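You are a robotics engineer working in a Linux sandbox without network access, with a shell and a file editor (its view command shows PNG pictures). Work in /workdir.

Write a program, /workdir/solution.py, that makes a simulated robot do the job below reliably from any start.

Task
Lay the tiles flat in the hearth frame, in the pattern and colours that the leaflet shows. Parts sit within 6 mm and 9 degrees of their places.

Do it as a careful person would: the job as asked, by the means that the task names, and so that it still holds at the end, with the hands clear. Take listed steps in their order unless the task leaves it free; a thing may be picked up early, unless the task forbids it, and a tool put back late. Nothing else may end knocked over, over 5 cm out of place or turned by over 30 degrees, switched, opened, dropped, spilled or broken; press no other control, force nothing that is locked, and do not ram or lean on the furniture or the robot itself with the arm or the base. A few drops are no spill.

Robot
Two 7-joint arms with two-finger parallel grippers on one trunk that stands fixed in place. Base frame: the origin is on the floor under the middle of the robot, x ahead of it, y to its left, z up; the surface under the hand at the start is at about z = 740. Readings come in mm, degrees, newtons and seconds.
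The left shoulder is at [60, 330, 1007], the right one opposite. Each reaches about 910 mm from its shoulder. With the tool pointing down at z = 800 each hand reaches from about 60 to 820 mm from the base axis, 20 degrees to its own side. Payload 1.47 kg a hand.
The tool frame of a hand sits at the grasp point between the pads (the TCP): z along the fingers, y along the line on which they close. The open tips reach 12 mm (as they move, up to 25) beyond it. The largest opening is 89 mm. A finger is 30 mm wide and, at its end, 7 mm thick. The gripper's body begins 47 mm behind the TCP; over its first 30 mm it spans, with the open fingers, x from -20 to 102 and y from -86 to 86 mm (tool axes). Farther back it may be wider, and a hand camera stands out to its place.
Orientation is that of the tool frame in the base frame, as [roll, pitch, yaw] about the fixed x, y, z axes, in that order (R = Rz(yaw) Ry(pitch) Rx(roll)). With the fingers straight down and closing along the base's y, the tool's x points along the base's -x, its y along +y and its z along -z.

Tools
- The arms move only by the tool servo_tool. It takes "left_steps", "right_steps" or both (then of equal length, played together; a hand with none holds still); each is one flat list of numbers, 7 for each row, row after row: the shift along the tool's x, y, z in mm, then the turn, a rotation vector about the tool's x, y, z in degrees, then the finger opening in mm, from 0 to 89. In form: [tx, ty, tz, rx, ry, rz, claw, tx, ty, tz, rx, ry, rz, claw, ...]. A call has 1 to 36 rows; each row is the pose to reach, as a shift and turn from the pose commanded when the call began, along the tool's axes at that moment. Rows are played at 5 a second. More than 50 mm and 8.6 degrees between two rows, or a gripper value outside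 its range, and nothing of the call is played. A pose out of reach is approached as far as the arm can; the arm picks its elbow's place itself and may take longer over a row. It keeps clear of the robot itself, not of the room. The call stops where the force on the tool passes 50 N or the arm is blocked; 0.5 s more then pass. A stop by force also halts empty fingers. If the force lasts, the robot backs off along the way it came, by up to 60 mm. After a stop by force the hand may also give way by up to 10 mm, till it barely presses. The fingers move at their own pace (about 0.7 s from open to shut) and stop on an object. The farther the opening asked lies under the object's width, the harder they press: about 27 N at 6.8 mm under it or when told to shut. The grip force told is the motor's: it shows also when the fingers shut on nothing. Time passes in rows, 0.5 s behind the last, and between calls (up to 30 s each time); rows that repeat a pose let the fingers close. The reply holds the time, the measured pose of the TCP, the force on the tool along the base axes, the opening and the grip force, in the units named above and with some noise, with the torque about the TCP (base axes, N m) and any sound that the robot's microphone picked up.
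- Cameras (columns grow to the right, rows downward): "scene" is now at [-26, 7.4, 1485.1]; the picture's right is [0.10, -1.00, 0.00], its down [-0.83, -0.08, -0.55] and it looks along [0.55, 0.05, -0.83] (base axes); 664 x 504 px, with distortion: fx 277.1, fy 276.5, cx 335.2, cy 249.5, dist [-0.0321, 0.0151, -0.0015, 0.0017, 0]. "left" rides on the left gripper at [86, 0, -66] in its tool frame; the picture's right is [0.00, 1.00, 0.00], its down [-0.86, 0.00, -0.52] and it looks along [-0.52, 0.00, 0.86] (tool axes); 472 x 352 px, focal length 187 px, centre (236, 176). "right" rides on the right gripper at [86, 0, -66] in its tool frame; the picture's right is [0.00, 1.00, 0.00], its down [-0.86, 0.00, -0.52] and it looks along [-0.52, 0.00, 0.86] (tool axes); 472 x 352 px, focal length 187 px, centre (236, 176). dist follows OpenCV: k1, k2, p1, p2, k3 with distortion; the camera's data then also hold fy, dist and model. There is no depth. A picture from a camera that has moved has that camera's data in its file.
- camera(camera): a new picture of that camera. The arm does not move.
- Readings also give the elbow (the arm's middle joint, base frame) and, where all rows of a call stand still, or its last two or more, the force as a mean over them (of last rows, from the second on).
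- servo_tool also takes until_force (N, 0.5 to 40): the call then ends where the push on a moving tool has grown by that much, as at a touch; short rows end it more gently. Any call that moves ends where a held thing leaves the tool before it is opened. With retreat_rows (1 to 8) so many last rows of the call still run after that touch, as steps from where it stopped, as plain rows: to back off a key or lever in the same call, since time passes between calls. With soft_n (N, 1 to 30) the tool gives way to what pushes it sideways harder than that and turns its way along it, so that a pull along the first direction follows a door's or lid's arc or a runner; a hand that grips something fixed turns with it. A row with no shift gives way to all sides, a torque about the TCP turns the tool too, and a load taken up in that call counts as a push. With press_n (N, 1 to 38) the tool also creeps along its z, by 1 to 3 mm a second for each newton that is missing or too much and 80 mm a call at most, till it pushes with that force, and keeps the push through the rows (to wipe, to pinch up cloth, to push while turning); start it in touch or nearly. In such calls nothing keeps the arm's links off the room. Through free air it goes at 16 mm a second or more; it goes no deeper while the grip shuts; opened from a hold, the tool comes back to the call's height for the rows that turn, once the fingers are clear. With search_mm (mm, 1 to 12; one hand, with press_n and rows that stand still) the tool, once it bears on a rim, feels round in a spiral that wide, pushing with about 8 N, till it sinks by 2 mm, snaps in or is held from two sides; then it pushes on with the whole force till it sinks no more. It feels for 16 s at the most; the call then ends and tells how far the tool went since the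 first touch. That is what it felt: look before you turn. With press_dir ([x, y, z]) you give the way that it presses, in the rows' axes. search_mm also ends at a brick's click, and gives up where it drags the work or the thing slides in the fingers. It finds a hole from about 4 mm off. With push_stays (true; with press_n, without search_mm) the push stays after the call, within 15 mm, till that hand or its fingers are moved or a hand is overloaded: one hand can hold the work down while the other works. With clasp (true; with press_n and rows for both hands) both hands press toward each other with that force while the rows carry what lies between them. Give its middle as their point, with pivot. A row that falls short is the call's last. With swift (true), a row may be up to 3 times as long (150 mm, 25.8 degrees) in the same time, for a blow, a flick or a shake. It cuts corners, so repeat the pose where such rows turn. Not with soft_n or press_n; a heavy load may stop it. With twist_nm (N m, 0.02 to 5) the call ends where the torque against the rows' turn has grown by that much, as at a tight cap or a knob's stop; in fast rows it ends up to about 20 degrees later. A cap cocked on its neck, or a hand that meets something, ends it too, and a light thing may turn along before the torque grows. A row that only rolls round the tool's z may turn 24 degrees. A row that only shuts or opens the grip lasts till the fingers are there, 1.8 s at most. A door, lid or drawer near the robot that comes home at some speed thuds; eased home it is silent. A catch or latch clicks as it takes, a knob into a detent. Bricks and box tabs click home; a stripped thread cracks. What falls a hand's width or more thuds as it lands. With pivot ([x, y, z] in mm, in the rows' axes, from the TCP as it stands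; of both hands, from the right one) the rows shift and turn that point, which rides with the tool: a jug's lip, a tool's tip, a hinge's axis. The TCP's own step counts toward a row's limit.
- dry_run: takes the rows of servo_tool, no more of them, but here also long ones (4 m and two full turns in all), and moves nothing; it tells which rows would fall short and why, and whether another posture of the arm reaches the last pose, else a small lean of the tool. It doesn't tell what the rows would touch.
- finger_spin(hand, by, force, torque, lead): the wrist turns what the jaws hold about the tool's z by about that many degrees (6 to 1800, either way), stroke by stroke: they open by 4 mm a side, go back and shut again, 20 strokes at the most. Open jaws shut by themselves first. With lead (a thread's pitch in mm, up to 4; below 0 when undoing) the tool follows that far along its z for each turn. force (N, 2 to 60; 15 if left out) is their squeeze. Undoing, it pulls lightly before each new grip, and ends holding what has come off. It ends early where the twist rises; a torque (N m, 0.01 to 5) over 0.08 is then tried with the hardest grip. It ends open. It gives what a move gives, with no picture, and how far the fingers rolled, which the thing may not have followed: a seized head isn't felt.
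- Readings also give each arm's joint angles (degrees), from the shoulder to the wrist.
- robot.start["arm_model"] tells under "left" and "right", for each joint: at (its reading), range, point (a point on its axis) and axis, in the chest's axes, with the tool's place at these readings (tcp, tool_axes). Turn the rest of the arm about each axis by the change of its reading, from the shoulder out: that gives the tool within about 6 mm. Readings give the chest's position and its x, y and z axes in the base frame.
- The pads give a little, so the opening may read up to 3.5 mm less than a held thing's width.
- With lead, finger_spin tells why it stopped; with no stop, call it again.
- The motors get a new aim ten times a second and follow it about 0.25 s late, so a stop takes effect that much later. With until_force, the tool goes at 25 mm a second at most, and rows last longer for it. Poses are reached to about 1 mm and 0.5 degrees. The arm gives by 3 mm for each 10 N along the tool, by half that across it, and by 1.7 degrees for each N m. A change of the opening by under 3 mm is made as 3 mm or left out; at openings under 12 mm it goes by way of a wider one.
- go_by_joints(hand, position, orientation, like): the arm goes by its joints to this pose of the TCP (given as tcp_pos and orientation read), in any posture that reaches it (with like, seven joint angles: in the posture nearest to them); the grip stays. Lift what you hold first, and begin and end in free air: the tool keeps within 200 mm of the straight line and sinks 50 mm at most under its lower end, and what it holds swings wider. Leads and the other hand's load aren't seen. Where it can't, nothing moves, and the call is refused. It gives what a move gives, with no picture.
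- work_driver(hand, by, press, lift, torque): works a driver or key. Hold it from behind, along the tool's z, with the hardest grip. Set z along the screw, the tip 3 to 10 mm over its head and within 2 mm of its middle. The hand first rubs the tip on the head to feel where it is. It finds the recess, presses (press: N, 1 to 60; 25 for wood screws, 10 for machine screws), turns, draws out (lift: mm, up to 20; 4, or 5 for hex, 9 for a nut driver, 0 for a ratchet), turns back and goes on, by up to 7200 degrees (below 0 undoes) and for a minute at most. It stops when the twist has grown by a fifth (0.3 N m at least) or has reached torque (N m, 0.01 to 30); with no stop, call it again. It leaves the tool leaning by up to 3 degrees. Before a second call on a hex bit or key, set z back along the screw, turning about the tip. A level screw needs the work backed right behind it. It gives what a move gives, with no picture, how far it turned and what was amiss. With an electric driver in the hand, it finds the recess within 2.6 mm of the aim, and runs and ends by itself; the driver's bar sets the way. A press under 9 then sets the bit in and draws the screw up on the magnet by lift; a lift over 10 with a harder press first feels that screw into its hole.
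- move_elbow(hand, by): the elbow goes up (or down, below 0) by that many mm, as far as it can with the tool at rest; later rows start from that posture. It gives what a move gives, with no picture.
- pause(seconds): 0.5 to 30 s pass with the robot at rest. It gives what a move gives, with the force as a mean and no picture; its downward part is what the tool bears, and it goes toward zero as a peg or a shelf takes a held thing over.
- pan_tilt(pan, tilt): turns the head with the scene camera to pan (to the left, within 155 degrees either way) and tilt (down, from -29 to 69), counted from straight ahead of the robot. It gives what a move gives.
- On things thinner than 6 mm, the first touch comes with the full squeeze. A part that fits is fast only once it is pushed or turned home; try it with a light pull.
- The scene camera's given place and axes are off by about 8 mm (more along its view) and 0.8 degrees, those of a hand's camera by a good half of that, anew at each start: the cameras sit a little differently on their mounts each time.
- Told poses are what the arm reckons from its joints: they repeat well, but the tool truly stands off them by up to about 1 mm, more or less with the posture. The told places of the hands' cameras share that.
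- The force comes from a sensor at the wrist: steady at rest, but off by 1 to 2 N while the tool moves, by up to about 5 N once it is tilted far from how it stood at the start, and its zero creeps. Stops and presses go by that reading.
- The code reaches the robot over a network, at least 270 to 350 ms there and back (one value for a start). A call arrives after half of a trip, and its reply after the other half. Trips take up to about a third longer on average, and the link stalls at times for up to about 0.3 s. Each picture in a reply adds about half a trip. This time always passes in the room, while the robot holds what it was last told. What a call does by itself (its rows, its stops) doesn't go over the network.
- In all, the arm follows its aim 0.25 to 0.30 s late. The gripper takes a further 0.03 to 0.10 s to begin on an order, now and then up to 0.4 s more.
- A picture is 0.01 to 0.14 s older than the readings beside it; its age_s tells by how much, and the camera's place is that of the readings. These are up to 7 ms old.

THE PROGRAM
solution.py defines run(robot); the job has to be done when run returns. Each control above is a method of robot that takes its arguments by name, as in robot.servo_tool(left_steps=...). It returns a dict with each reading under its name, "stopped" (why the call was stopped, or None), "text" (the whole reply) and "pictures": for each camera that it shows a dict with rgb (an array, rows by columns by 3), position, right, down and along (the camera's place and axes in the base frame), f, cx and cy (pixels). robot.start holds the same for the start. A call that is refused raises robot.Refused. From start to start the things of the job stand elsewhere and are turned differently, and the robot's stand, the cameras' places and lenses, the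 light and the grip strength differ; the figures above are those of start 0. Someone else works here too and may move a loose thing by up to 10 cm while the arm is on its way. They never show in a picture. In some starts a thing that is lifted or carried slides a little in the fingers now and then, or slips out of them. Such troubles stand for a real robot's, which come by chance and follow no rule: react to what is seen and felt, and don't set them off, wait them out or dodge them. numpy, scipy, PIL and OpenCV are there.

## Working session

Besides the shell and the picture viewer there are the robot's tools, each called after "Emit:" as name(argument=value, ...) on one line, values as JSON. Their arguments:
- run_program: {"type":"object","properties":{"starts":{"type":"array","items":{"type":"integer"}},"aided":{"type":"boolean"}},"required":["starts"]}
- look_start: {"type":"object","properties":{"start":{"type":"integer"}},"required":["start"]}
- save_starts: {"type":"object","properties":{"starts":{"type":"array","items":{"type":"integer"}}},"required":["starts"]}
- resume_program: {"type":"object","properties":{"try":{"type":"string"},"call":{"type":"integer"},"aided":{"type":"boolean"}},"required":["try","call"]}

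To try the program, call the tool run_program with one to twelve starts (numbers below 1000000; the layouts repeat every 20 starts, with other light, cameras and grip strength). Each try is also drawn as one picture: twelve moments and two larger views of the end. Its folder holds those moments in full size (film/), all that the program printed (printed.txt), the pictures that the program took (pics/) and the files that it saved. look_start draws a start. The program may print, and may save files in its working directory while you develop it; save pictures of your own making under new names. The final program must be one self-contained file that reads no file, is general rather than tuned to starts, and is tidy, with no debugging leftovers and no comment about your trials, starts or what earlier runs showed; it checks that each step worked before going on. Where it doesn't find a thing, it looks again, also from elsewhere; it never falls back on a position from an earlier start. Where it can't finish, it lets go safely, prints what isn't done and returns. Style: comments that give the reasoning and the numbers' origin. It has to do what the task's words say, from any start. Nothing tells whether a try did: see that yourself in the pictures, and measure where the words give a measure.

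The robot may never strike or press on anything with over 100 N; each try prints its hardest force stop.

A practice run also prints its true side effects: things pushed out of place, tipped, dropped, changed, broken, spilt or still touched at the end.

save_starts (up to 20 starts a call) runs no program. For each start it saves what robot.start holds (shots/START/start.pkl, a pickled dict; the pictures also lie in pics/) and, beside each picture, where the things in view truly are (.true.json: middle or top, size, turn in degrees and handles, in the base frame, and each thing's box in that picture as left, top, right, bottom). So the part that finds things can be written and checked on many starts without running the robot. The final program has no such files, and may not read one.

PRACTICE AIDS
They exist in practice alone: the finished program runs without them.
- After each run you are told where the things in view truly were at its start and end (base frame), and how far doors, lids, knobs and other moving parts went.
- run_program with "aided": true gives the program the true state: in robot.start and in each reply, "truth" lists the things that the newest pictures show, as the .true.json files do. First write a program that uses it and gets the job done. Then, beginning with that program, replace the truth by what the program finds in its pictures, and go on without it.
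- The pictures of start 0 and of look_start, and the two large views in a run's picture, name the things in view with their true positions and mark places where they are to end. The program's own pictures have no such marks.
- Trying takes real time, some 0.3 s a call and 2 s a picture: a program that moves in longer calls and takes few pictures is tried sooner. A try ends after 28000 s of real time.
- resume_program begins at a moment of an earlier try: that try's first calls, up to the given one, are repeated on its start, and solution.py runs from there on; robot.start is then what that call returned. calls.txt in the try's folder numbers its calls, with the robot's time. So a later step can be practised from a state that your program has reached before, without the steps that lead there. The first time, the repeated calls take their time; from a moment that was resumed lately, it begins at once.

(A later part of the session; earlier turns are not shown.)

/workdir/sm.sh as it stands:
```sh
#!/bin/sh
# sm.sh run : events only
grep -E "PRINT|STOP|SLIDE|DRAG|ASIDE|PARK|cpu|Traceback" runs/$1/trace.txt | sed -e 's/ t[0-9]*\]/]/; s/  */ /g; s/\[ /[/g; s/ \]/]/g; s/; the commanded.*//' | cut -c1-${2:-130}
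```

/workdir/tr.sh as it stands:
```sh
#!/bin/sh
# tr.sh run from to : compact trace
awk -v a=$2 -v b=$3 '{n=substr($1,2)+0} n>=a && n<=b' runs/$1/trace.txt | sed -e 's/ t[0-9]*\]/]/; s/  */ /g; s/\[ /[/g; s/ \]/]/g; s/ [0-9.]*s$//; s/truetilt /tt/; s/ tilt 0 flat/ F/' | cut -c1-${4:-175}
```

Emit:
run_program(starts=[5,9,10,11,17,19,14,4], aided=true)

```text
start 5: the program ran to its end; ended at 925 s after 440 calls; force stops 0; side effects: none; picture: runs/017_start5/film.png
truly, at the start (base frame, mm): square tile middle [501.0, 125.0, 758.0], turned 84.0 degrees; oblong tile middle [365.0, 243.0, 758.0], turned -110.0 degrees; triangle tile middle [463.0, -164.0, 758.0], turned -85.0 degrees; square tile middle [391.0, -219.0, 758.0], turned -9.0 degrees; oblong tile middle [510.0, 274.0, 755.0], turned 103.0 degrees; triangle tile middle [463.0, -239.0, 758.0], turned -92.0 degrees; square tile middle [535.0, -163.0, 758.0], turned -85.0 degrees; oblong tile middle [639.0, 251.0, 758.0], turned -15.0 degrees; triangle tile middle [633.0, -136.0, 758.0], turned -8.0 degrees; square tile middle [535.0, -238.0, 758.0], turned -92.0 degrees; oblong tile middle [641.0, 160.0, 758.0], turned 82.0 degrees; triangle tile middle [635.0, -212.0, 758.0], turned -138.0 degrees; centre tile middle [650.0, -60.0, 758.0], turned -90.0 degrees; hearth frame middle [490.0, -10.0, 761.0], turned -90.0 degrees; spare tile middle [650.0, 40.0, 758.0], turned -86.0 degrees; tiling board middle [625.0, -10.0, 746.0], turned -90.0 degrees
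truly, at the end (base frame, mm): square tile middle [429.0, 52.0, 771.0], turned 90.0 degrees; oblong tile middle [490.0, -72.0, 771.0], turned -180.0 degrees; triangle tile middle [511.0, -33.0, 771.0], turned -91.0 degrees; square tile middle [429.0, -72.0, 771.0], turned -1.0 degrees; oblong tile middle [429.0, -11.0, 771.0], turned 90.0 degrees; triangle tile middle [468.0, 13.0, 771.0], turned 90.0 degrees; square tile middle [550.0, -72.0, 771.0], turned -90.0 degrees; oblong tile middle [490.0, 52.0, 771.0], turned 0.0 degrees; triangle tile middle [511.0, 13.0, 771.0], turned 1.0 degrees; square tile middle [551.0, 51.0, 771.0], turned 0.0 degrees; oblong tile middle [551.0, -11.0, 771.0], turned 90.0 degrees; triangle tile middle [467.0, -33.0, 771.0], turned -180.0 degrees; centre tile middle [490.0, -10.0, 771.0], turned -44.0 degrees; orange t-shirt middle [508.0, 437.0, 788.0], its own corners (two of the hem, then the upper outer ends) [[516.0, 343.0, 748.0], [489.0, 447.0, 746.0], [637.0, 357.0, 756.0], [448.0, 368.0, 745.0]], the middle of its top edge [540.0, 548.0, 749.0], 12% lying open; laundry tote middle [530.0, 445.0, 782.0], turned -90.0 degrees; folded orange t-shirt middle [551.0, -458.0, 769.0], turned -89.0 degrees
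The leaflet shows a blue centre.
Setback: the fingers missed the square.
Setback: the oblong is not where it was.
All 13 tiles lie in their places.

start 9: the program ran to its end; ended at 1139 s after 551 calls; force stops 0; side effects: none; picture: runs/017_start9/film.png
truly, at the start (base frame, mm): square tile middle [495.0, -119.0, 758.0], turned -94.0 degrees; oblong tile middle [333.0, 309.0, 758.0], turned -29.0 degrees; triangle tile middle [386.0, -55.0, 758.0], turned 32.0 degrees; square tile middle [313.0, -119.0, 758.0], turned 88.0 degrees; oblong tile middle [417.0, 321.0, 758.0], turned 89.0 degrees; triangle tile middle [413.0, -139.0, 758.0], turned -92.0 degrees; square tile middle [627.0, -139.0, 758.0], turned 28.0 degrees; oblong tile middle [506.0, 242.0, 758.0], turned -27.0 degrees; triangle tile middle [558.0, -64.0, 758.0], turned -87.0 degrees; square tile middle [295.0, 68.0, 758.0], turned 76.0 degrees; oblong tile middle [601.0, 282.0, 758.0], turned -75.0 degrees; triangle tile middle [558.0, -139.0, 758.0], turned -94.0 degrees; centre tile middle [612.0, 20.0, 758.0], turned -67.0 degrees; hearth frame middle [440.0, 90.0, 761.0], turned -90.0 degrees; folded orange t-shirt middle [501.0, -357.0, 769.0], turned -89.0 degrees; folded orange t-shirt middle [507.0, -353.0, 749.0], turned -91.0 degrees
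truly, at the end (base frame, mm): square tile middle [500.0, 28.0, 771.0], turned -91.0 degrees; oblong tile middle [440.0, 152.0, 771.0], turned 0.0 degrees; triangle tile middle [462.0, 112.0, 771.0], turned -2.0 degrees; square tile middle [378.0, 152.0, 771.0], turned 90.0 degrees; oblong tile middle [377.0, 90.0, 771.0], turned 89.0 degrees; triangle tile middle [418.0, 68.0, 771.0], turned -180.0 degrees; square tile middle [501.0, 151.0, 771.0], turned 89.0 degrees; oblong tile middle [501.0, 90.0, 771.0], turned -90.0 degrees; triangle tile middle [462.0, 69.0, 771.0], turned -92.0 degrees; square tile middle [377.0, 30.0, 771.0], turned 90.0 degrees; oblong tile middle [438.0, 30.0, 771.0], turned -180.0 degrees; triangle tile middle [418.0, 113.0, 771.0], turned 88.0 degrees; centre tile middle [439.0, 90.0, 771.0], turned -46.0 degrees; orange t-shirt middle [458.0, 537.0, 788.0], its own corners (two of the hem, then the upper outer ends) [[466.0, 443.0, 747.0], [439.0, 547.0, 746.0], [587.0, 456.0, 756.0], [398.0, 468.0, 745.0]], the middle of its top edge [490.0, 647.0, 749.0], 12% lying open; laundry tote middle [480.0, 545.0, 782.0], turned -90.0 degrees; folded orange t-shirt middle [501.0, -357.0, 769.0], turned -89.0 degrees
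The leaflet shows a blue centre.
Setback: the fingers missed the triangle.
Setback: the fingers missed the triangle.
Setback: a finger came down on something by the triangle.
Setback: a finger came down on something by the triangle.
All 13 tiles lie in their places.

start 10: the program ran to its end; ended at 739 s after 366 calls; force stops 0; side effects: none; picture: runs/017_start10/film.png
truly, at the start (base frame, mm): square tile middle [339.0, 48.0, 758.0], turned 31.0 degrees; oblong tile middle [379.0, 363.0, 758.0], turned 34.0 degrees; triangle tile middle [413.0, 36.0, 758.0], turned -85.0 degrees; square tile middle [340.0, -38.0, 758.0], turned -94.0 degrees; oblong tile middle [362.0, 472.0, 755.0], turned 24.0 degrees; triangle tile middle [413.0, -39.0, 758.0], turned -92.0 degrees; square tile middle [485.0, 37.0, 758.0], turned -85.0 degrees; oblong tile middle [531.0, 444.0, 758.0], turned 166.0 degrees; triangle tile middle [615.0, 360.0, 758.0], turned 119.0 degrees; square tile middle [485.0, -38.0, 758.0], turned -92.0 degrees; oblong tile middle [298.0, 264.0, 758.0], turned 85.0 degrees; triangle tile middle [558.0, -39.0, 758.0], turned -94.0 degrees; centre tile middle [611.0, 53.0, 758.0], turned 41.0 degrees; hearth frame middle [440.0, 190.0, 761.0], turned -90.0 degrees; spare tile middle [600.0, 240.0, 758.0], turned -86.0 degrees; folded orange t-shirt middle [501.0, -257.0, 769.0], turned -89.0 degrees
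truly, at the end (base frame, mm): square tile middle [378.0, 128.0, 771.0], turned -1.0 degrees; oblong tile middle [441.0, 252.0, 771.0], turned 0.0 degrees; triangle tile middle [463.0, 167.0, 771.0], turned -90.0 degrees; square tile middle [378.0, 251.0, 771.0], turned -90.0 degrees; oblong tile middle [441.0, 129.0, 771.0], turned 0.0 degrees; triangle tile middle [418.0, 168.0, 771.0], turned -179.0 degrees; square tile middle [501.0, 128.0, 771.0], turned -90.0 degrees; oblong tile middle [502.0, 189.0, 771.0], turned 90.0 degrees; triangle tile middle [417.0, 212.0, 771.0], turned 90.0 degrees; square tile middle [502.0, 251.0, 771.0], turned 0.0 degrees; oblong tile middle [379.0, 190.0, 771.0], turned 90.0 degrees; triangle tile middle [462.0, 213.0, 771.0], turned -1.0 degrees; centre tile middle [439.0, 190.0, 771.0], turned 45.0 degrees; orange t-shirt middle [458.0, 637.0, 788.0], its own corners (two of the hem, then the upper outer ends) [[466.0, 543.0, 747.0], [439.0, 647.0, 746.0], [587.0, 556.0, 756.0], [398.0, 568.0, 745.0]], the middle of its top edge [490.0, 747.0, 749.0], 12% lying open; laundry tote middle [480.0, 645.0, 782.0], turned -90.0 degrees
The leaflet shows a blue centre.
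All 13 tiles lie in their places.

start 11: the program ran to its end; ended at 758 s after 378 calls; force stops 0; side effects: none; picture: runs/017_start11/film.png
truly, at the start (base frame, mm): square tile middle [373.0, -58.0, 758.0], turned 130.0 degrees; oblong tile middle [342.0, 260.0, 758.0], turned -118.0 degrees; triangle tile middle [296.0, 43.0, 758.0], turned 25.0 degrees; square tile middle [340.0, -138.0, 758.0], turned -94.0 degrees; oblong tile middle [438.0, 374.0, 755.0], turned 141.0 degrees; triangle tile middle [413.0, -139.0, 758.0], turned -92.0 degrees; square tile middle [485.0, -63.0, 758.0], turned -85.0 degrees; oblong tile middle [597.0, 355.0, 758.0], turned 86.0 degrees; triangle tile middle [604.0, -84.0, 758.0], turned 91.0 degrees; square tile middle [485.0, -138.0, 758.0], turned -92.0 degrees; oblong tile middle [582.0, 246.0, 758.0], turned 143.0 degrees; triangle tile middle [558.0, -139.0, 758.0], turned -94.0 degrees; centre tile middle [600.0, 40.0, 758.0], turned -90.0 degrees; folded orange t-shirt middle [501.0, -357.0, 769.0], turned -89.0 degrees; folded orange t-shirt middle [507.0, -353.0, 749.0], turned -91.0 degrees; hearth frame middle [440.0, 90.0, 761.0], turned -90.0 degrees
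truly, at the end (base frame, mm): square tile middle [379.0, 29.0, 771.0], turned -180.0 degrees; oblong tile middle [440.0, 152.0, 771.0], turned -180.0 degrees; triangle tile middle [462.0, 113.0, 771.0], turned 0.0 degrees; square tile middle [378.0, 151.0, 771.0], turned -89.0 degrees; oblong tile middle [441.0, 29.0, 771.0], turned -180.0 degrees; triangle tile middle [463.0, 69.0, 771.0], turned -91.0 degrees; square tile middle [502.0, 30.0, 771.0], turned -90.0 degrees; oblong tile middle [378.0, 91.0, 771.0], turned 90.0 degrees; triangle tile middle [418.0, 113.0, 771.0], turned 89.0 degrees; square tile middle [500.0, 153.0, 771.0], turned 0.0 degrees; oblong tile middle [501.0, 90.0, 771.0], turned 90.0 degrees; triangle tile middle [419.0, 67.0, 771.0], turned -180.0 degrees; centre tile middle [441.0, 92.0, 771.0], turned -134.0 degrees; orange t-shirt middle [458.0, 537.0, 788.0], its own corners (two of the hem, then the upper outer ends) [[466.0, 443.0, 747.0], [439.0, 547.0, 746.0], [587.0, 456.0, 756.0], [398.0, 468.0, 745.0]], the middle of its top edge [490.0, 647.0, 749.0], 12% lying open; laundry tote middle [480.0, 545.0, 782.0], turned -90.0 degrees; folded orange t-shirt middle [501.0, -357.0, 769.0], turned -89.0 degrees
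The leaflet shows a blue centre.
All 13 tiles lie in their places.

start 17: the program ran to its end; ended at 826 s after 376 calls; force stops 0; side effects: none; picture: runs/017_start17/film.png
truly, at the start (base frame, mm): square tile middle [390.0, -113.0, 758.0], turned -87.0 degrees; oblong tile middle [387.0, 264.0, 758.0], turned -7.0 degrees; triangle tile middle [352.0, 48.0, 758.0], turned 66.0 degrees; square tile middle [390.0, -188.0, 758.0], turned -94.0 degrees; oblong tile middle [465.0, 225.0, 758.0], turned -85.0 degrees; triangle tile middle [463.0, -189.0, 758.0], turned -92.0 degrees; square tile middle [535.0, -113.0, 758.0], turned -85.0 degrees; oblong tile middle [508.0, 321.0, 754.0], turned 180.0 degrees; triangle tile middle [676.0, -123.0, 758.0], turned -135.0 degrees; square tile middle [593.0, -123.0, 758.0], turned 12.0 degrees; oblong tile middle [570.0, 212.0, 758.0], turned 20.0 degrees; triangle tile middle [608.0, -189.0, 758.0], turned -94.0 degrees; centre tile middle [646.0, 2.0, 758.0], turned 24.0 degrees; hearth frame middle [490.0, 40.0, 761.0], turned -90.0 degrees; spare tile middle [650.0, 90.0, 758.0], turned -86.0 degrees; tiling board middle [625.0, 40.0, 746.0], turned -90.0 degrees
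truly, at the end (base frame, mm): square tile middle [428.0, -21.0, 771.0], turned -90.0 degrees; oblong tile middle [491.0, 101.0, 771.0], turned 0.0 degrees; triangle tile middle [467.0, 63.0, 771.0], turned 90.0 degrees; square tile middle [428.0, 101.0, 771.0], turned -90.0 degrees; oblong tile middle [428.0, 39.0, 771.0], turned -90.0 degrees; triangle tile middle [512.0, 18.0, 771.0], turned -89.0 degrees; square tile middle [552.0, -22.0, 771.0], turned -90.0 degrees; oblong tile middle [551.0, 40.0, 771.0], turned 90.0 degrees; triangle tile middle [468.0, 18.0, 771.0], turned 179.0 degrees; square tile middle [551.0, 102.0, 771.0], turned 0.0 degrees; oblong tile middle [491.0, -22.0, 771.0], turned 0.0 degrees; triangle tile middle [512.0, 63.0, 771.0], turned 0.0 degrees; centre tile middle [489.0, 40.0, 771.0], turned 45.0 degrees; orange t-shirt middle [508.0, 487.0, 788.0], its own corners (two of the hem, then the upper outer ends) [[516.0, 393.0, 747.0], [489.0, 497.0, 746.0], [637.0, 406.0, 756.0], [448.0, 417.0, 745.0]], the middle of its top edge [540.0, 597.0, 749.0], 12% lying open; laundry tote middle [530.0, 495.0, 782.0], turned -90.0 degrees; folded orange t-shirt middle [551.0, -408.0, 769.0], turned -89.0 degrees
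The leaflet shows a blue centre.
All 13 tiles lie in their places.

start 19: the program ran to its end; ended at 828 s after 407 calls; force stops 0; side effects: none; picture: runs/017_start19/film.png
truly, at the start (base frame, mm): square tile middle [250.0, -59.0, 758.0], turned -1.0 degrees; oblong tile middle [290.0, 225.0, 758.0], turned -94.0 degrees; triangle tile middle [395.0, -99.0, 758.0], turned 151.0 degrees; square tile middle [300.0, -158.0, 758.0], turned 147.0 degrees; oblong tile middle [399.0, 216.0, 758.0], turned 58.0 degrees; triangle tile middle [363.0, -189.0, 758.0], turned -92.0 degrees; square tile middle [582.0, -197.0, 758.0], turned 96.0 degrees; oblong tile middle [523.0, 322.0, 756.0], turned 51.0 degrees; triangle tile middle [508.0, -114.0, 758.0], turned -87.0 degrees; square tile middle [435.0, -188.0, 758.0], turned -92.0 degrees; oblong tile middle [556.0, 193.0, 758.0], turned 8.0 degrees; triangle tile middle [508.0, -189.0, 758.0], turned -94.0 degrees; centre tile middle [556.0, -38.0, 758.0], turned 133.0 degrees; folded orange t-shirt middle [451.0, -407.0, 769.0], turned -89.0 degrees; folded orange t-shirt middle [457.0, -403.0, 749.0], turned -91.0 degrees; spare tile middle [550.0, 90.0, 758.0], turned -86.0 degrees
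truly, at the end (base frame, mm): square tile middle [328.0, 102.0, 771.0], turned 0.0 degrees; oblong tile middle [329.0, 40.0, 771.0], turned -90.0 degrees; triangle tile middle [368.0, 17.0, 771.0], turned -179.0 degrees; square tile middle [328.0, -21.0, 771.0], turned 180.0 degrees; oblong tile middle [391.0, 102.0, 771.0], turned 0.0 degrees; triangle tile middle [369.0, 62.0, 771.0], turned 91.0 degrees; square tile middle [452.0, 100.0, 771.0], turned -180.0 degrees; oblong tile middle [390.0, -22.0, 771.0], turned 0.0 degrees; triangle tile middle [413.0, 18.0, 771.0], turned -89.0 degrees; square tile middle [451.0, -22.0, 771.0], turned -90.0 degrees; oblong tile middle [452.0, 39.0, 771.0], turned -90.0 degrees; triangle tile middle [413.0, 63.0, 771.0], turned 1.0 degrees; centre tile middle [390.0, 41.0, 771.0], turned 135.0 degrees; orange t-shirt middle [407.0, 487.0, 788.0], its own corners (two of the hem, then the upper outer ends) [[416.0, 393.0, 747.0], [389.0, 497.0, 746.0], [537.0, 406.0, 756.0], [348.0, 418.0, 745.0]], the middle of its top edge [440.0, 597.0, 749.0], 12% lying open; laundry tote middle [430.0, 495.0, 782.0], turned -90.0 degrees; folded orange t-shirt middle [451.0, -407.0, 769.0], turned -89.0 degrees
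The leaflet shows a blue centre.
Setback: the oblong is not where it was.
All 13 tiles lie in their places.

start 14: the program ran to its end; ended at 1670 s after 806 calls; force stops 0; side effects: none; picture: runs/017_start14/film.png
truly, at the start (base frame, mm): square tile middle [390.0, -63.0, 758.0], turned -87.0 degrees; oblong tile middle [352.0, 359.0, 758.0], turned -98.0 degrees; triangle tile middle [351.0, 82.0, 758.0], turned 95.0 degrees; square tile middle [390.0, -138.0, 758.0], turned -94.0 degrees; oblong tile middle [447.0, 232.0, 758.0], turned -3.0 degrees; triangle tile middle [457.0, -132.0, 758.0], turned -83.0 degrees; square tile middle [527.0, -52.0, 758.0], turned -91.0 degrees; oblong tile middle [540.0, 275.0, 758.0], turned -92.0 degrees; triangle tile middle [651.0, -29.0, 758.0], turned 147.0 degrees; square tile middle [454.0, -51.0, 758.0], turned 160.0 degrees; oblong tile middle [585.0, 370.0, 755.0], turned -8.0 degrees; triangle tile middle [567.0, -131.0, 758.0], turned 29.0 degrees; centre tile middle [650.0, 40.0, 758.0], turned -90.0 degrees; hearth frame middle [490.0, 90.0, 761.0], turned -90.0 degrees; tiling board middle [625.0, 90.0, 746.0], turned -90.0 degrees; spare tile middle [650.0, 140.0, 758.0], turned -86.0 degrees
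truly, at the end (base frame, mm): square tile middle [426.0, 150.0, 771.0], turned -89.0 degrees; oblong tile middle [490.0, 27.0, 771.0], turned -179.0 degrees; triangle tile middle [467.0, 111.0, 771.0], turned 93.0 degrees; square tile middle [550.0, 152.0, 771.0], turned -179.0 degrees; oblong tile middle [488.0, 151.0, 771.0], turned 1.0 degrees; triangle tile middle [512.0, 67.0, 771.0], turned -89.0 degrees; square tile middle [550.0, 29.0, 771.0], turned -90.0 degrees; oblong tile middle [551.0, 89.0, 771.0], turned -89.0 degrees; triangle tile middle [466.0, 69.0, 771.0], turned -180.0 degrees; square tile middle [429.0, 27.0, 771.0], turned -179.0 degrees; oblong tile middle [427.0, 88.0, 771.0], turned -89.0 degrees; triangle tile middle [510.0, 112.0, 771.0], turned 0.0 degrees; centre tile middle [489.0, 90.0, 771.0], turned -134.0 degrees; orange t-shirt middle [508.0, 537.0, 788.0], its own corners (two of the hem, then the upper outer ends) [[516.0, 443.0, 747.0], [489.0, 547.0, 746.0], [637.0, 456.0, 756.0], [448.0, 467.0, 745.0]], the middle of its top edge [540.0, 647.0, 749.0], 12% lying open; laundry tote middle [530.0, 545.0, 782.0], turned -90.0 degrees; folded orange t-shirt middle [551.0, -358.0, 769.0], turned -89.0 degrees
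The leaflet shows a blue centre.
Setback: the tile slipped out of the fingers.
Setback: the fingers missed the oblong.
Setback: the fingers missed the oblong.
Setback: a finger came down on something by the oblong.
Setback: a finger came down on something by the oblong.
Setback: a finger came down on something by the oblong.
Setback: the fingers missed the oblong.
Setback: a finger came down on something by the oblong.
Setback: the fingers missed the oblong.
Setback: a finger came down on something by the oblong.
Setback: the fingers missed the oblong.
All 13 tiles lie in their places.

start 4: the program ran to its end; ended at 697 s after 338 calls; force stops 0; side effects: none; picture: runs/017_start4/film.png
truly, at the start (base frame, mm): square tile middle [445.0, 298.0, 758.0], turned 71.0 degrees; oblong tile middle [695.0, 267.0, 758.0], turned 14.0 degrees; triangle tile middle [513.0, -14.0, 758.0], turned -85.0 degrees; square tile middle [397.0, -88.0, 758.0], turned -155.0 degrees; oblong tile middle [453.0, 381.0, 758.0], turned -160.0 degrees; triangle tile middle [513.0, -89.0, 758.0], turned -92.0 degrees; square tile middle [585.0, -13.0, 758.0], turned -85.0 degrees; oblong tile middle [572.0, 319.0, 758.0], turned 81.0 degrees; triangle tile middle [658.0, -14.0, 758.0], turned -87.0 degrees; square tile middle [585.0, -88.0, 758.0], turned -92.0 degrees; oblong tile middle [672.0, 357.0, 758.0], turned 40.0 degrees; triangle tile middle [698.0, -72.0, 758.0], turned -153.0 degrees; centre tile middle [699.0, 75.0, 758.0], turned -55.0 degrees; hearth frame middle [540.0, 140.0, 761.0], turned -90.0 degrees; spare tile middle [700.0, 190.0, 758.0], turned -86.0 degrees; tiling board middle [675.0, 140.0, 746.0], turned -90.0 degrees
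truly, at the end (base frame, mm): square tile middle [479.0, 202.0, 771.0], turned 90.0 degrees; oblong tile middle [541.0, 201.0, 771.0], turned 0.0 degrees; triangle tile middle [518.0, 163.0, 771.0], turned 89.0 degrees; square tile middle [601.0, 201.0, 771.0], turned 90.0 degrees; oblong tile middle [479.0, 140.0, 771.0], turned 90.0 degrees; triangle tile middle [562.0, 161.0, 771.0], turned 0.0 degrees; square tile middle [601.0, 78.0, 771.0], turned -91.0 degrees; oblong tile middle [602.0, 139.0, 771.0], turned 90.0 degrees; triangle tile middle [563.0, 118.0, 771.0], turned -90.0 degrees; square tile middle [480.0, 78.0, 771.0], turned -90.0 degrees; oblong tile middle [540.0, 79.0, 771.0], turned 0.0 degrees; triangle tile middle [518.0, 117.0, 771.0], turned 180.0 degrees; centre tile middle [540.0, 139.0, 771.0], turned -45.0 degrees; orange t-shirt middle [558.0, 586.0, 788.0], its own corners (two of the hem, then the upper outer ends) [[566.0, 493.0, 747.0], [539.0, 597.0, 746.0], [687.0, 506.0, 756.0], [498.0, 517.0, 745.0]], the middle of its top edge [590.0, 697.0, 749.0], 12% lying open; laundry tote middle [580.0, 595.0, 782.0], turned -90.0 degrees
The leaflet shows a blue centre.
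All 13 tiles lie in their places.
```

```bash
cd /workdir; ./sm.sh 017_start14; echo; ./sm.sh 017_start9; echo; ./sm.sh 017_start5; echo;  ./sm.sh 017_start19; ./sm.sh 017_start17
```

```text
[0] PARK left [52 -8 -22 114 -3 74 -149]
[1] PARK right [80 -32 -46 119 -22 84 -139]
[22] PARK right [56 36 -6 87 5 57 143]
[43] PRINT The leaflet shows a blue centre.
[136] SLIDE black [548.9 152.3 771.5] yaw -89.6 tilt 0 flat [2. 1.2] -0.1
[162] STOP stopped in row 5 (left hand): the held thing left the tool
[162] PRINT Setback: the tile slipped out of the fingers.
[163] PARK left [6 8 14 135 -4 37 22]
[196] PRINT Setback: the fingers missed the oblong.
[197] PARK left [-5 7 20 142 -5 31 13]
[230] PRINT Setback: the fingers missed the oblong.
[231] PARK left [-5 8 20 142 -6 31 14]
[255] SLIDE black [427. 151.6 771.5] yaw -178.4 tilt 0 flat [0.4 1.6] -1.4
[293] PRINT Setback: a finger came down on something by the oblong.
[294] PARK left [7 8 8 142 -2 30 12]
[325] PRINT Setback: a finger came down on something by the oblong.
[326] PARK left [-5 8 20 142 -6 30 15]
[357] PRINT Setback: a finger came down on something by the oblong.
[358] PARK left [-7 8 21 142 -6 30 15]
[393] PRINT Setback: the fingers missed the oblong.
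[394] PARK left [-8 8 22 142 -6 31 14]
[425] PRINT Setback: a finger came down on something by the oblong.
[426] PARK left [-5 8 20 142 -6 30 15]
[459] PRINT Setback: the fingers missed the oblong.
[460] PARK left [-7 8 22 142 -6 31 15]
[491] PRINT Setback: a finger came down on something by the oblong.
[492] PARK left [-6 8 21 142 -6 30 14]
[516] PARK left [-4 20 26 122 22 35 -88]
[529] PRINT Setback: the fingers missed the oblong.
[530] PARK right [-94 -74 113 62 64 78 36]
[532] PARK right [-44 -33 -3 138 -2 75 -88]
[555] PARK left [-6 20 27 122 21 34 -87]
[576] PARK right [-92 -67 110 75 62 78 20]
[578] PARK right [-40 -33 -6 138 -3 75 -87]
[593] ASIDE
[627] ASIDE
[631] PARK left [-47 0 69 147 -32 40 124]
[653] SLIDE red [489.7 31.1 771.5] yaw 1.0 tilt 0 flat [0.1 -1.9] -0.2
[756] SLIDE cream [457.4 120.1 771.5] yaw 47.8 tilt 0 flat [-0.7 1.3] -2.1
[756] DRAG cream [457.4 120.1 771.5] yaw 47.8 tilt 0 flat [-0.7 1.3] -2.1
[765] SLIDE cream [457.1 120. 771.5] yaw 47.8 tilt 0 flat [-0.5 1.5] -2.0
[765] DRAG cream [457.1 120. 771.5] yaw 47.8 tilt 0 flat [-0.5 1.5] -2.0
[804] PARK left [-28 27 50 123 2 32 -74]
[806] PRINT All 13 tiles lie in their places.
[806] cpu 367

[0] PARK left [50 -16 -12 118 -3 78 -140]
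[1] PARK right [76 -40 -44 127 -27 85 -138]
[22] PARK right [55 29 -1 97 0 54 146]
[43] PRINT The leaflet shows a blue centre.
[98] SLIDE black [379.6 30.6 771.5] yaw -0.5 tilt 0 flat [-0.4 -1.8] 0.4
[111] SLIDE black [379.3 30.4 771.5] yaw 179.1 tilt 0 flat [-0. -1.6] 0.7
[148] PARK left [46 -6 -17 150 -3 36 31]
[189] PARK right [46 37 7 89 -5 55 56]
[230] PARK left [-52 -11 90 143 18 38 -67]
[281] PRINT Setback: the fingers missed the triangle.
[282] PARK left [24 23 25 122 -16 38 46]
[306] SLIDE red [439.1 30.5 771.5] yaw 179.8 tilt 0 flat [0.7 -2.1] -0.0
[306] DRAG red [439.1 30.5 771.5] yaw 179.8 tilt 0 flat [0.7 -2.1] -0.0
[315] SLIDE red [439.2 30.8 771.5] yaw 0.1 tilt 0 flat [0.7 -1.9] -0.4
[315] DRAG red [439.2 30.8 771.5] yaw 0.1 tilt 0 flat [0.7 -1.9] -0.4
[346] SLIDE cream [408.7 61.9 771.5] yaw 135.9 tilt 0 flat [0.1 -2.9] -1.1
[346] DRAG cream [408.7 61.9 771.5] yaw 135.9 tilt 0 flat [0.1 -2.9] -1.1
[387] PRINT Setback: the fingers missed the triangle.
[388] PARK left [4 30 45 118 -31 43 52]
[412] SLIDE cream [471.2 59.5 771.5] yaw -137.0 tilt 0 flat [0.5 -1.2] 1.9
[412] DRAG cream [471.2 59.5 771.5] yaw -137.0 tilt 0 flat [0.5 -1.2] 1.9
[428] PRINT Setback: a finger came down on something by the triangle.
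[429] PARK left [26 24 22 120 -14 38 39]
[460] PRINT Setback: a finger came down on something by the triangle.
[461] PARK left [18 25 30 120 -19 39 44]
[495] ASIDE
[549] PARK left [-2 11 24 132 30 33 -93]
[551] PRINT All 13 tiles lie in their places.
[551] cpu 246

[0] PARK left [20 0 6 111 0 69 -154]
[1] PARK right [73 -45 -40 125 -28 92 -139]
[22] PARK left [42 33 -4 92 2 56 140]
[43] PRINT The leaflet shows a blue centre.
[67] PRINT Setback: the fingers missed the square.
[68] PARK right [56 44 -14 84 12 53 45]
[166] PARK right [24 39 19 87 -14 56 -134]
[214] PRINT Setback: the oblong is not where it was.
[215] PARK left [-1 -10 3 142 0 48 -76]
[217] PARK left [-44 -33 -3 138 -2 75 -88]
[240] PARK right [-12 20 32 122 18 35 -87]
[254] ASIDE
[277] PARK left [-21 43 72 117 -49 58 -14]
[287] ASIDE
[291] PARK left [-64 -70 93 130 58 67 69]
[334] PARK left [16 35 27 96 -20 54 -84]
[385] ASIDE
[438] PARK right [-5 19 25 122 23 35 -90]
[440] PRINT All 13 tiles lie in their places.
[440] cpu 185

[0] PARK left [6 5 23 102 -2 74 -151]
[1] PARK right [-55 -29 42 129 20 75 157]
[22] PARK right [37 18 19 117 -8 47 152]
[43] PRINT The leaflet shows a blue centre.
[115] PARK left [37 -8 4 152 1 36 40]
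[174] PARK right [26 11 29 130 -8 40 -30]
[196] PARK left [-28 38 70 120 -45 54 -22]
[210] ASIDE
[214] PARK left [-65 -61 109 146 27 15 74]
[224] PRINT Setback: the oblong is not where it was.
[225] PARK left [-15 7 17 129 -3 44 -132]
[332] SLIDE cream [360.1 71.1 771.5] yaw 45.7 tilt 0 flat [-2.2 0.4] -0.5
[332] DRAG cream [360.1 71.1 771.5] yaw 45.7 tilt 0 flat [-2.2 0.4] -0.5
[341] SLIDE cream [358.9 70. 771.5] yaw 45.5 tilt 0 flat [-1.6 1.3] -0.7
[341] DRAG cream [358.9 70. 771.5] yaw 45.5 tilt 0 flat [-1.6 1.3] -0.7
[350] PARK left [-12 0 53 143 1 37 85]
[393] PARK right [-8 31 61 120 -36 50 -62]
[395] PARK right [-44 -33 -3 138 -2 75 -88]
[405] PARK left [-1 8 33 137 31 28 -85]
[407] PRINT All 13 tiles lie in their places.
[407] cpu 158
[0] PARK left [49 -11 -20 113 -4 77 -150]
[1] PARK right [78 -35 -44 120 -24 87 -139]
[22] PARK right [50 30 -5 96 3 54 144]
[43] PRINT The leaflet shows a blue centre.
[116] PARK left [34 6 -2 135 0 39 32]
[138] PARK right [-106 -58 126 73 47 71 109]
[161] PARK right [-69 -74 90 110 76 84 92]
[185] PARK right [-86 -71 99 86 70 83 11]
[187] PARK right [-44 -33 -3 138 -2 75 -88]
[222] ASIDE
[226] PARK left [-116 -17 149 134 -38 52 137]
[267] PARK left [-85 -29 115 124 36 49 52]
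[291] PARK left [-88 -67 98 100 68 79 41]
[293] PARK left [-44 -33 -3 138 -2 75 -89]
[351] PARK right [-1 39 50 102 -36 56 -72]
[374] PARK left [8 22 18 117 24 35 -84]
[376] PRINT All 13 tiles lie in their places.
[376] cpu 155
```

```bash
cd /workdir && ./tr.sh 017_start14 140 400 200 | grep -v hearth
```

```text
[142] taken True gap 38.6 off [0.1 0. -0.3]
[151] locate 2 black [551.3 153.4 771.5] yaw -179.6 F ov 0.90 cert 1.14 flat 1.61 free +-0.00 (tilt 0 dz 0.1) | err [0.3 0.4 0.] 0.4 tt0
[151] SEAT black [0.3 -1.3] [1.3 0.2]
[151] HANDLE red [446.8 232. 758.5] yaw -2.7 F 4 J [6 21 16 115 -8 45 -64]
[155] locate 2 red [446.6 232.8 758.5] yaw -2.8 F ov 0.94 cert 1.32 flat 1.66 free +0.02 (tilt 2 dz 0.9) | err [-0.4 0.8 0.] 0.2 tt0
[155] take left cost 0 [446.6 232.8 780.2] yaw -3 twist 11 [0. 0.] w 39.0 open 51 depth 9.0 True
[161] taken True gap 39.4 off [0.2 0.4 0.5]
[161] lay [0. 62.] yaw 1
[162] STOP stopped in row 5 (left hand): the held thing left the tool; the commanded pose is now the measured one
[162] PRINT Setback: the tile slipped out of the fingers.
[163] PARK left [6 8 14 135 -4 37 22]
[165] SURVEY
[179] locate 7 red [585. 370.4 755.8] yaw -7.6 tilt 23 ODD ov 0.90 cert 1.06 flat 1.22 free +0.24 (tilt 23 dz -2.7) | err [0. 0.4 0.3] 0.4 tt21
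[179] locate 7 red [450.9 226.4 758.5] yaw -5.5 F ov 0.93 cert 1.09 flat 1.53 free +0.02 (tilt 1 dz 1.2) | err [-0.1 0.4 0.] -0.5 tt0
[179] survey done 14
[179] REVIEW 4
[187] locate 4 black [551.5 153.5 771.5] yaw 90.3 F ov 0.90 cert 1.08 flat 1.45 free +0.01 (tilt 1 dz 1.0) | err [0.5 0.5 0.] 0.3 tt0
[187] locate 4 black [427.1 151.5 771.5] yaw 1.3 F ov 0.88 cert 1.06 flat 1.45 free +0.02 (tilt 2 dz 0.4) | err [-0.9 0.5 0.] 0.3 tt0
[187] locate 4 black [428.8 28.6 771.5] yaw -89.9 F ov 0.93 cert 1.13 flat 1.60 free +0.03 (tilt 2 dz 0.9) | err [-0.2 -0.4 0.] 0.1 tt0
[187] locate 4 black [550.8 29.6 771.5] yaw -90.7 F ov 0.90 cert 1.13 flat 1.62 free +0.01 (tilt 0 dz 0.4) | err [-0.2 -0.4 0.] -0.7 tt0
[187] HANDLE red [450.9 226.4 758.5] yaw -5.5 F 4 J [-4 19 25 122 23 35 -89]
[191] locate 2 red [451. 227.1 758.5] yaw 174.5 F ov 0.93 cert 1.32 flat 1.66 free +0.00 (tilt 1 dz -0.6) | err [-0. 1.1 0.] -0.5 tt0
[191] take left cost 0 [451. 227.1 780.2] yaw -6 twist 9 [0. 0.] w 39.0 open 51 depth 9.0 True
[196] PRINT Setback: the fingers missed the oblong.
[197] PARK left [-5 7 20 142 -5 31 13]
[199] SURVEY
[213] locate 7 red [585.1 370.5 755.6] yaw 172.4 tilt 22 ODD ov 0.92 cert 1.05 flat 1.15 free +0.17 (tilt 22 dz -2.9) | err [0.1 0.5 0.1] 0.4 tt21
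[213] survey done 14
[213] REVIEW 4
[221] locate 4 black [551.2 153.2 771.5] yaw -179.7 F ov 0.90 cert 1.10 flat 1.47 free +0.00 (tilt 0 dz 0.1) | err [0.2 0.2 0.] 0.3 tt0
[221] locate 4 black [426.9 151.7 771.5] yaw -178.7 F ov 0.88 cert 1.08 flat 1.46 free +0.02 (tilt 2 dz 0.2) | err [-1.1 0.7 0.] 0.3 tt0
[221] locate 4 black [428.8 28.8 771.5] yaw -89.9 F ov 0.93 cert 1.10 flat 1.59 free +0.02 (tilt 4 dz 1.7) | err [-0.2 -0.2 0.] 0.1 tt0
[221] locate 4 black [550.7 29.7 771.5] yaw -0.5 F ov 0.91 cert 1.17 flat 1.63 free +0.00 (tilt 1 dz 0.2) | err [-0.3 -0.3 0.] -0.5 tt0
[221] HANDLE red [451. 227.1 758.5] yaw 174.5 F 4 J [-4 20 25 122 22 35 -88]
[225] locate 2 red [452.3 225.5 758.5] yaw -5.4 F ov 0.94 cert 1.30 flat 1.67 free +0.01 (tilt 1 dz 0.6) | err [0.3 0.5 0.] -0.4 tt0
[225] take left cost 0 [452.3 225.5 780.2] yaw -5 twist 10 [0. 0.] w 39.0 open 51 depth 9.0 True
[230] PRINT Setback: the fingers missed the oblong.
[231] PARK left [-5 8 20 142 -6 31 14]
[233] SURVEY
[247] locate 7 red [585.1 370.8 755.8] yaw -7.5 tilt 22 ODD ov 0.93 cert 1.06 flat 1.11 free +0.19 (tilt 22 dz -2.7) | err [0.1 0.8 0.3] 0.5 tt21
[247] survey done 14
[247] REVIEW 4
[255] locate 4 black [551.4 153.6 771.5] yaw -89.8 F ov 0.89 cert 1.07 flat 1.45 free +0.02 (tilt 1 dz 0.6) | err [0.4 0.6 0.] 0.2 tt0
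[255] locate 4 black [427. 151.6 771.5] yaw -178.4 F ov 0.88 cert 1.07 flat 1.48 free +0.03 (tilt 2 dz 1.1) | err [-1. 0.6 0.] 0.6 tt0
[255] locate 4 black [428.7 28.9 771.5] yaw -90.3 F ov 0.92 cert 1.08 flat 1.56 free +0.02 (tilt 2 dz 1.2) | err [-0.3 -0.1 0.] -0.3 tt0
[255] locate 4 black [550.8 29.8 771.5] yaw 179.6 F ov 0.91 cert 1.16 flat 1.61 free +0.01 (tilt 1 dz 0.4) | err [-0.2 -0.2 0.] -0.4 tt0
[255] SLIDE black [427. 151.6 771.5] yaw -178.4 F [0.4 1.6] -1.4
[255] take left cost 48 [427. 151.6 796.4] yaw -88 twist -62 [0. 0.] w 39.0 open 51 depth 5.8 True
[259] taken True gap 38.6 off [0.7 -0.2 0.6]
[267] locate 2 black [426.9 153. 771.5] yaw -89.4 F ov 0.91 cert 1.14 flat 1.62 free +0.02 (tilt 1 dz 1.0) | err [-0.1 1. 0.] 0.6 tt0
[267] SEAT black [0.2 -0.5] [0.6 0.3]
[267] HANDLE red [540.3 275.5 758.5] yaw -92.3 F 4 J [5 2 21 141 -1 38 -63]
[271] locate 2 red [540.1 275.9 758.5] yaw 87.9 F ov 0.96 cert 1.28 flat 1.63 free +0.02 (tilt 1 dz 0.2) | err [0.1 0.9 0.] -0.1 tt0
[271] take left cost 0 [540.1 275.9 780.2] yaw 268 twist -86 [0. 0.] w 39.0 open 51 depth 9.0 True
[275] taken True gap 39.4 off [0.1 0.2 -0.2]
[275] lay [62. 0.] yaw 270
[277] hold [0. 0.4 -0.1] pitch 0.9 score 1.18 cert 1.3 gap 39.4 | err [0.4 1.4 -0.3] 0.2 tt0
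[279] feel False [0.4 -0. 0.1]
[286] locate 2 red [551. 92.1 771.5] yaw -89.3 F ov 0.97 cert 1.39 flat 1.68 free +0.03 (tilt 3 dz 1.0) | err [-0. 1.1 0.] -0.3 tt0
[286] SEAT red [0.3 -0.3] [0.4 0.4]
[286] HANDLE red [452.3 225.5 758.5] yaw -5.4 F 3 J [12 25 15 109 -9 47 -57]
[290] locate 2 red [452.1 224.1 758.5] yaw -5.2 F ov 0.93 cert 1.31 flat 1.66 free +0.00 (tilt 0 dz -0.1) | err [-0.9 1.1 0.] -0.2 tt0
[290] take left cost 48 [452.1 224.1 780.2] yaw -5 twist 10 [0. 0.] w 39.0 open 45 depth 9.0 True
[293] PRINT Setback: a finger came down on something by the oblong.
[294] PARK left [7 8 8 142 -2 30 12]
[296] SURVEY
[310] locate 7 red [585.2 370.8 755.8] yaw 173.0 tilt 22 ODD ov 0.92 cert 1.08 flat 1.09 free +0.20 (tilt 22 dz -2.7) | err [0.2 0.8 0.3] 0.0 tt21
[310] survey done 14
[310] REVIEW 5
[318] locate 4 black [550.6 153.4 771.5] yaw 90.5 F ov 0.87 cert 1.07 flat 1.41 free +0.01 (tilt 2 dz 0.4) | err [0.6 0.4 0.] -0.5 tt0
[318] locate 4 black [425.9 152.5 771.5] yaw 90.2 F ov 0.88 cert 1.05 flat 1.46 free +0.03 (tilt 3 dz 1.2) | err [-1.1 0.5 0.] -0.8 tt0
[318] locate 4 black [428.3 28.5 771.5] yaw -90.1 F ov 0.92 cert 1.10 flat 1.58 free +0.03 (tilt 4 dz 2.0) | err [-0.7 0.5 0.] -0.1 tt0
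[318] locate 4 black [550.5 30.9 771.5] yaw 0.1 F ov 0.89 cert 1.19 flat 1.49 free +0.00 (tilt 1 dz -0.2) | err [0.5 1.9 0.] 0.1 tt0
[318] locate 4 red [551.1 90.7 771.5] yaw 90.9 F ov 0.96 cert 1.34 flat 1.63 free +0.06 (tilt 0 dz 0.9) | err [0.1 0.7 0.] -0.1 tt0
[318] HANDLE red [452.1 224.1 758.5] yaw -5.2 F 3 J [-4 19 25 122 22 35 -88]
[322] locate 2 red [452.1 223.9 758.5] yaw -5.2 F ov 0.94 cert 1.28 flat 1.64 free +0.01 (tilt 1 dz -0.5) | err [-0.9 0.9 0.] -0.2 tt0
[322] take left cost 48 [452.1 223.9 780.2] yaw -5 twist 10 [0. 0.] w 39.0 open 45 depth 9.0 True
[325] PRINT Setback: a finger came down on something by the oblong.
[326] PARK left [-5 8 20 142 -6 30 15]
[328] SURVEY
[342] locate 7 red [585.3 370.7 755.9] yaw 172.3 tilt 22 ODD ov 0.92 cert 1.04 flat 1.09 free +0.17 (tilt 22 dz -2.6) | err [0.3 0.7 0.4] -0.7 tt21
[342] survey done 14
[342] REVIEW 5
[350] locate 4 black [550.3 152.8 771.5] yaw 91.0 F ov 0.88 cert 1.08 flat 1.40 free +0.00 (tilt 2 dz 0.4) | err [0.3 0.8 0.] 0.0 tt0
[350] locate 4 black [425.8 151.6 771.5] yaw -179.2 F ov 0.88 cert 1.07 flat 1.48 free +0.03 (tilt 3 dz 1.4) | err [-0.2 0.6 0.] -0.2 tt0
[350] locate 4 black [428.6 27.5 771.5] yaw -89.7 F ov 0.92 cert 1.08 flat 1.57 free +0.05 (tilt 3 dz 1.7) | err [-0.4 0.5 0.] -0.7 tt0
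[350] locate 4 black [550.4 30.2 771.5] yaw 90.1 F ov 0.90 cert 1.15 flat 1.47 free +0.01 (tilt 2 dz 0.0) | err [0.4 1.2 0.] 0.1 tt0
[350] locate 4 red [551.1 90.2 771.5] yaw 91.0 F ov 0.96 cert 1.37 flat 1.65 free +0.04 (tilt 1 dz 0.9) | err [0.1 0.2 0.] 0.0 tt0
[350] HANDLE red [452.1 223.9 758.5] yaw -5.2 F 3 J [-5 20 26 122 22 35 -88]
[354] locate 2 red [451.9 223.9 758.5] yaw -5.2 F ov 0.94 cert 1.30 flat 1.65 free +0.01 (tilt 2 dz 1.2) | err [-1.1 0.9 0.] -0.2 tt0
[354] take left cost 48 [451.9 223.9 780.2] yaw -5 twist 10 [0. 0.] w 39.0 open 45 depth 9.0 True
[357] PRINT Setback: a finger came down on something by the oblong.
[358] PARK left [-7 8 21 142 -6 30 15]
[360] SURVEY
[374] locate 7 red [585.7 370.9 755.1] yaw 172.3 tilt 22 ODD ov 0.93 cert 1.08 flat 1.14 free +0.20 (tilt 22 dz -3.4) | err [0.7 0.9 -0.4] -0.7 tt21
[374] survey done 14
[374] REVIEW 5
[382] locate 4 black [550.3 152.8 771.5] yaw -89.0 F ov 0.88 cert 1.07 flat 1.39 free +0.01 (tilt 5 dz 0.7) | err [0.3 0.8 0.] -0.0 tt0
[382] locate 4 black [425.7 151.8 771.5] yaw 91.0 F ov 0.88 cert 1.07 flat 1.44 free +0.02 (tilt 2 dz 0.3) | err [-0.3 0.8 0.] -0.0 tt0
[382] locate 4 black [428.5 27.5 771.5] yaw -89.8 F ov 0.93 cert 1.11 flat 1.58 free +0.03 (tilt 3 dz 1.7) | err [-0.5 0.5 0.] -0.8 tt0
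[382] locate 4 black [550.2 30.2 771.5] yaw -89.6 F ov 0.89 cert 1.13 flat 1.47 free +0.00 (tilt 1 dz 0.3) | err [0.2 1.2 0.] 0.4 tt0
[382] locate 4 red [551. 90.2 771.5] yaw -88.9 F ov 0.96 cert 1.36 flat 1.65 free +0.04 (tilt 1 dz 0.8) | err [0. 0.2 0.] 0.1 tt0
[382] HANDLE red [451.9 223.9 758.5] yaw -5.2 F 3 J [-6 20 27 122 21 35 -88]
[386] locate 2 red [452.3 224.1 758.5] yaw -5.3 F ov 0.92 cert 1.26 flat 1.64 free +0.01 (tilt 0 dz -0.5) | err [-0.7 1.1 0.] -0.3 tt0
[386] take left cost 0 [452.3 224.1 780.2] yaw -5 twist 10 [0. 0.] w 39.0 open 51 depth 9.0 True
[393] PRINT Setback: the fingers missed the oblong.
[394] PARK left [-8 8 22 142 -6 31 14]
[396] SURVEY
```

View /workdir/runs/017_start14/film.png

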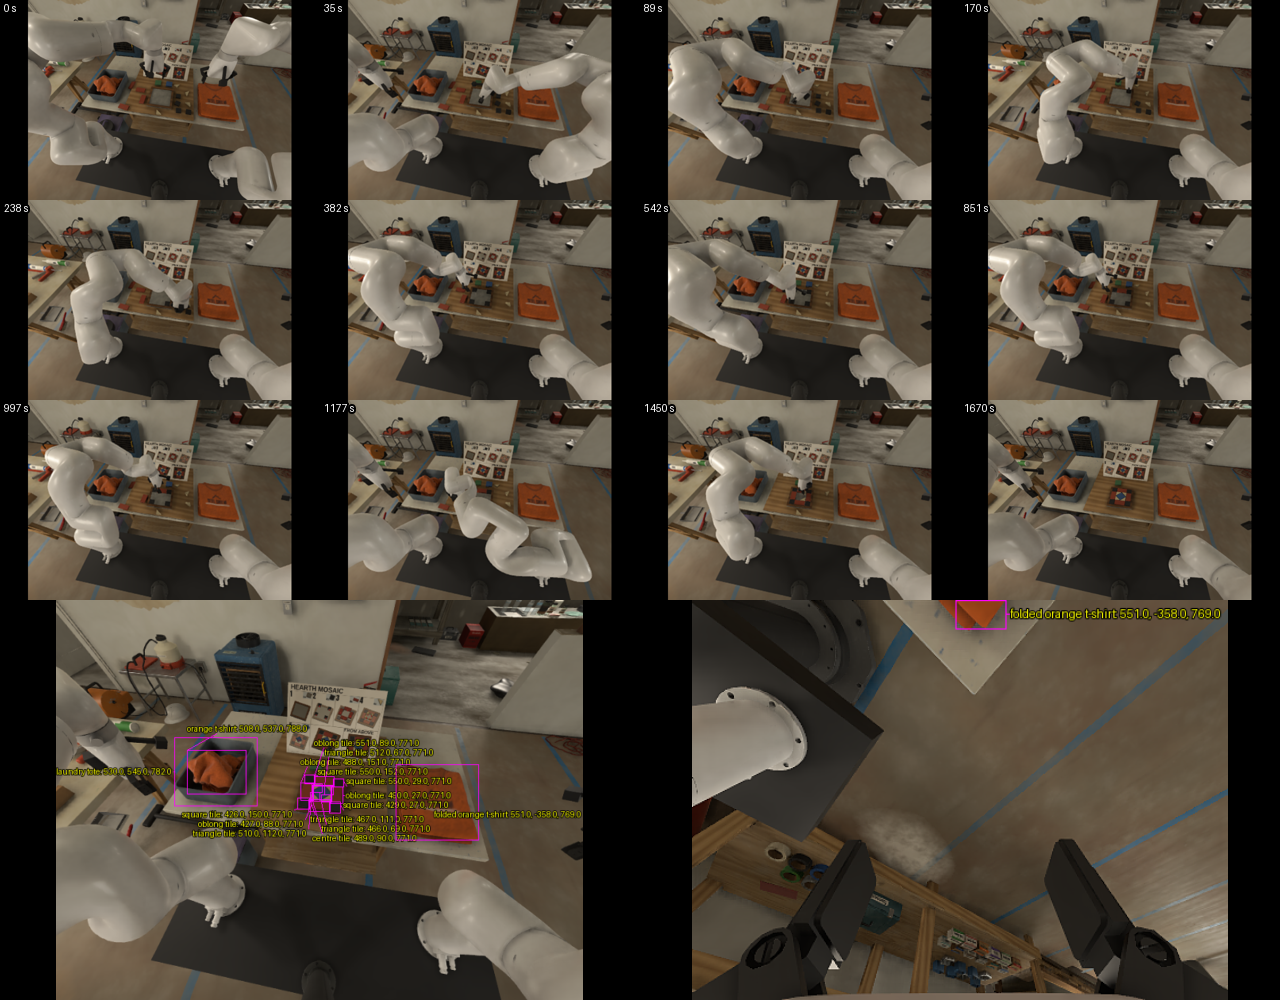

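```bash
cd /workdir && ls runs/017_start14; sed -n '192,197p;226,231p;291,294p;323,326p;355,358p;387,394p' runs/017_start14/calls.txt | cut -c1-400; ls runs/017_start14/pics | head -70 | tr '\n' ' '; cat z6.py; cat mont.py
```

```text
calls.txt
film
film.png
pics
printed.txt
rec.pkl
solution.py
trace.txt
192 410.1 s servo_tool
193 411.6 s servo_tool
194 413.7 s servo_tool
195 415.0 s servo_tool
196 417.1 s servo_tool
197 418.6 s servo_tool
226 480.2 s servo_tool
227 481.7 s servo_tool
228 483.6 s servo_tool
229 484.9 s servo_tool
230 486.8 s servo_tool
231 488.3 s servo_tool
291 603.9 s servo_tool
292 605.4 s servo_tool
293 607.2 s servo_tool
294 608.9 s servo_tool
323 674.0 s servo_tool
324 675.5 s servo_tool
325 677.4 s servo_tool
326 679.1 s servo_tool
355 739.9 s servo_tool
356 741.4 s servo_tool
357 743.2 s servo_tool
358 744.9 s servo_tool
387 805.1 s servo_tool
388 806.6 s servo_tool
389 808.1 s servo_tool
390 809.6 s servo_tool
391 811.5 s servo_tool
392 812.9 s servo_tool
393 814.8 s servo_tool
394 816.3 s servo_tool
000_left.json 000_left.png 000_right.json 000_right.png 000_scene.json 000_scene.png 004_scene.json 004_scene.png 007_right.json 007_right.png 013_right.json 013_right.png 016_right.json 016_right.png 018_right.json 018_right.png 021_right.json 021_right.png 023_right.json 023_right.png 026_right.json 026_right.png 028_right.json 028_right.png 034_left.json 034_left.png 041_left.json 041_left.png 044_left.json 044_left.png 046_left.json 046_left.png 049_left.json 049_left.png 051_left.json 051_left.png 054_left.json 054_left.png 056_left.json 056_left.png 059_left.json 059_left.png 061_left.json 061_left.png 063_left.json 063_left.png 066_left.json 066_left.png 068_left.json 068_left.png 071_left.json 071_left.png 073_left.json 073_left.png 076_left.json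 076_left.png 078_left.json 078_left.png 086_left.json 086_left.png 095_left.json 095_left.png 097_left.json 097_left.png 099_left.json 099_left.png 102_left.json 102_left.png 109_left.json 109_left.png from off import *
from lab import trueframe,truetiles
import sys
np.set_printoptions(precision=1,suppress=True)
R=Rec(sys.argv[1]); ns=list(map(int,sys.argv[2:])); imgs=[]
for r in R.rec:
    if r['kind']=='hold' and r['n'] in ns:
        v=R.view(r['views'][0]); print(r['n'],'arm',r['arm'][0],'tile',r['tile'][1],'frame',r['frame'][0][:2],round(r['frame'][1],1))
        print('   ',[(u['name'][:4],u['centre'],u['yaw'],u['tilt']) for u in v.picture['truth'] if 'centre' in u and apart(u['centre'],r['arm'][0])<75])
        print('   est',[(o[0],o[1][:2].round(1).tolist()) for o in r['others'] if apart(o[1],r['arm'][0])<75])
        imgs.append(cv2.resize(v.picture['rgb'][60:320,60:412,::-1],None,fx=2,fy=2,interpolation=cv2.INTER_CUBIC))
cv2.imwrite('v/c.png',np.hstack(imgs[:2]))
import sys
from PIL import Image
def mont(files,out,cols=3,scale=1.0):
    ims=[Image.open(f).convert('RGB') for f in files]
    w=int(max(i.width for i in ims)*scale);h=int(max(i.height for i in ims)*scale)
    W=Image.new('RGB',(w*cols,h*((len(ims)+cols-1)//cols)))
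    for k,i in enumerate(ims): W.paste(i.resize((int(i.width*scale),int(i.height*scale)),Image.LANCZOS),((k%cols)*w,(k//cols)*h))
    W.save(out)
if __name__=='__main__':
    mont(sys.argv[4:],sys.argv[1],int(sys.argv[2]),float(sys.argv[3]))
```

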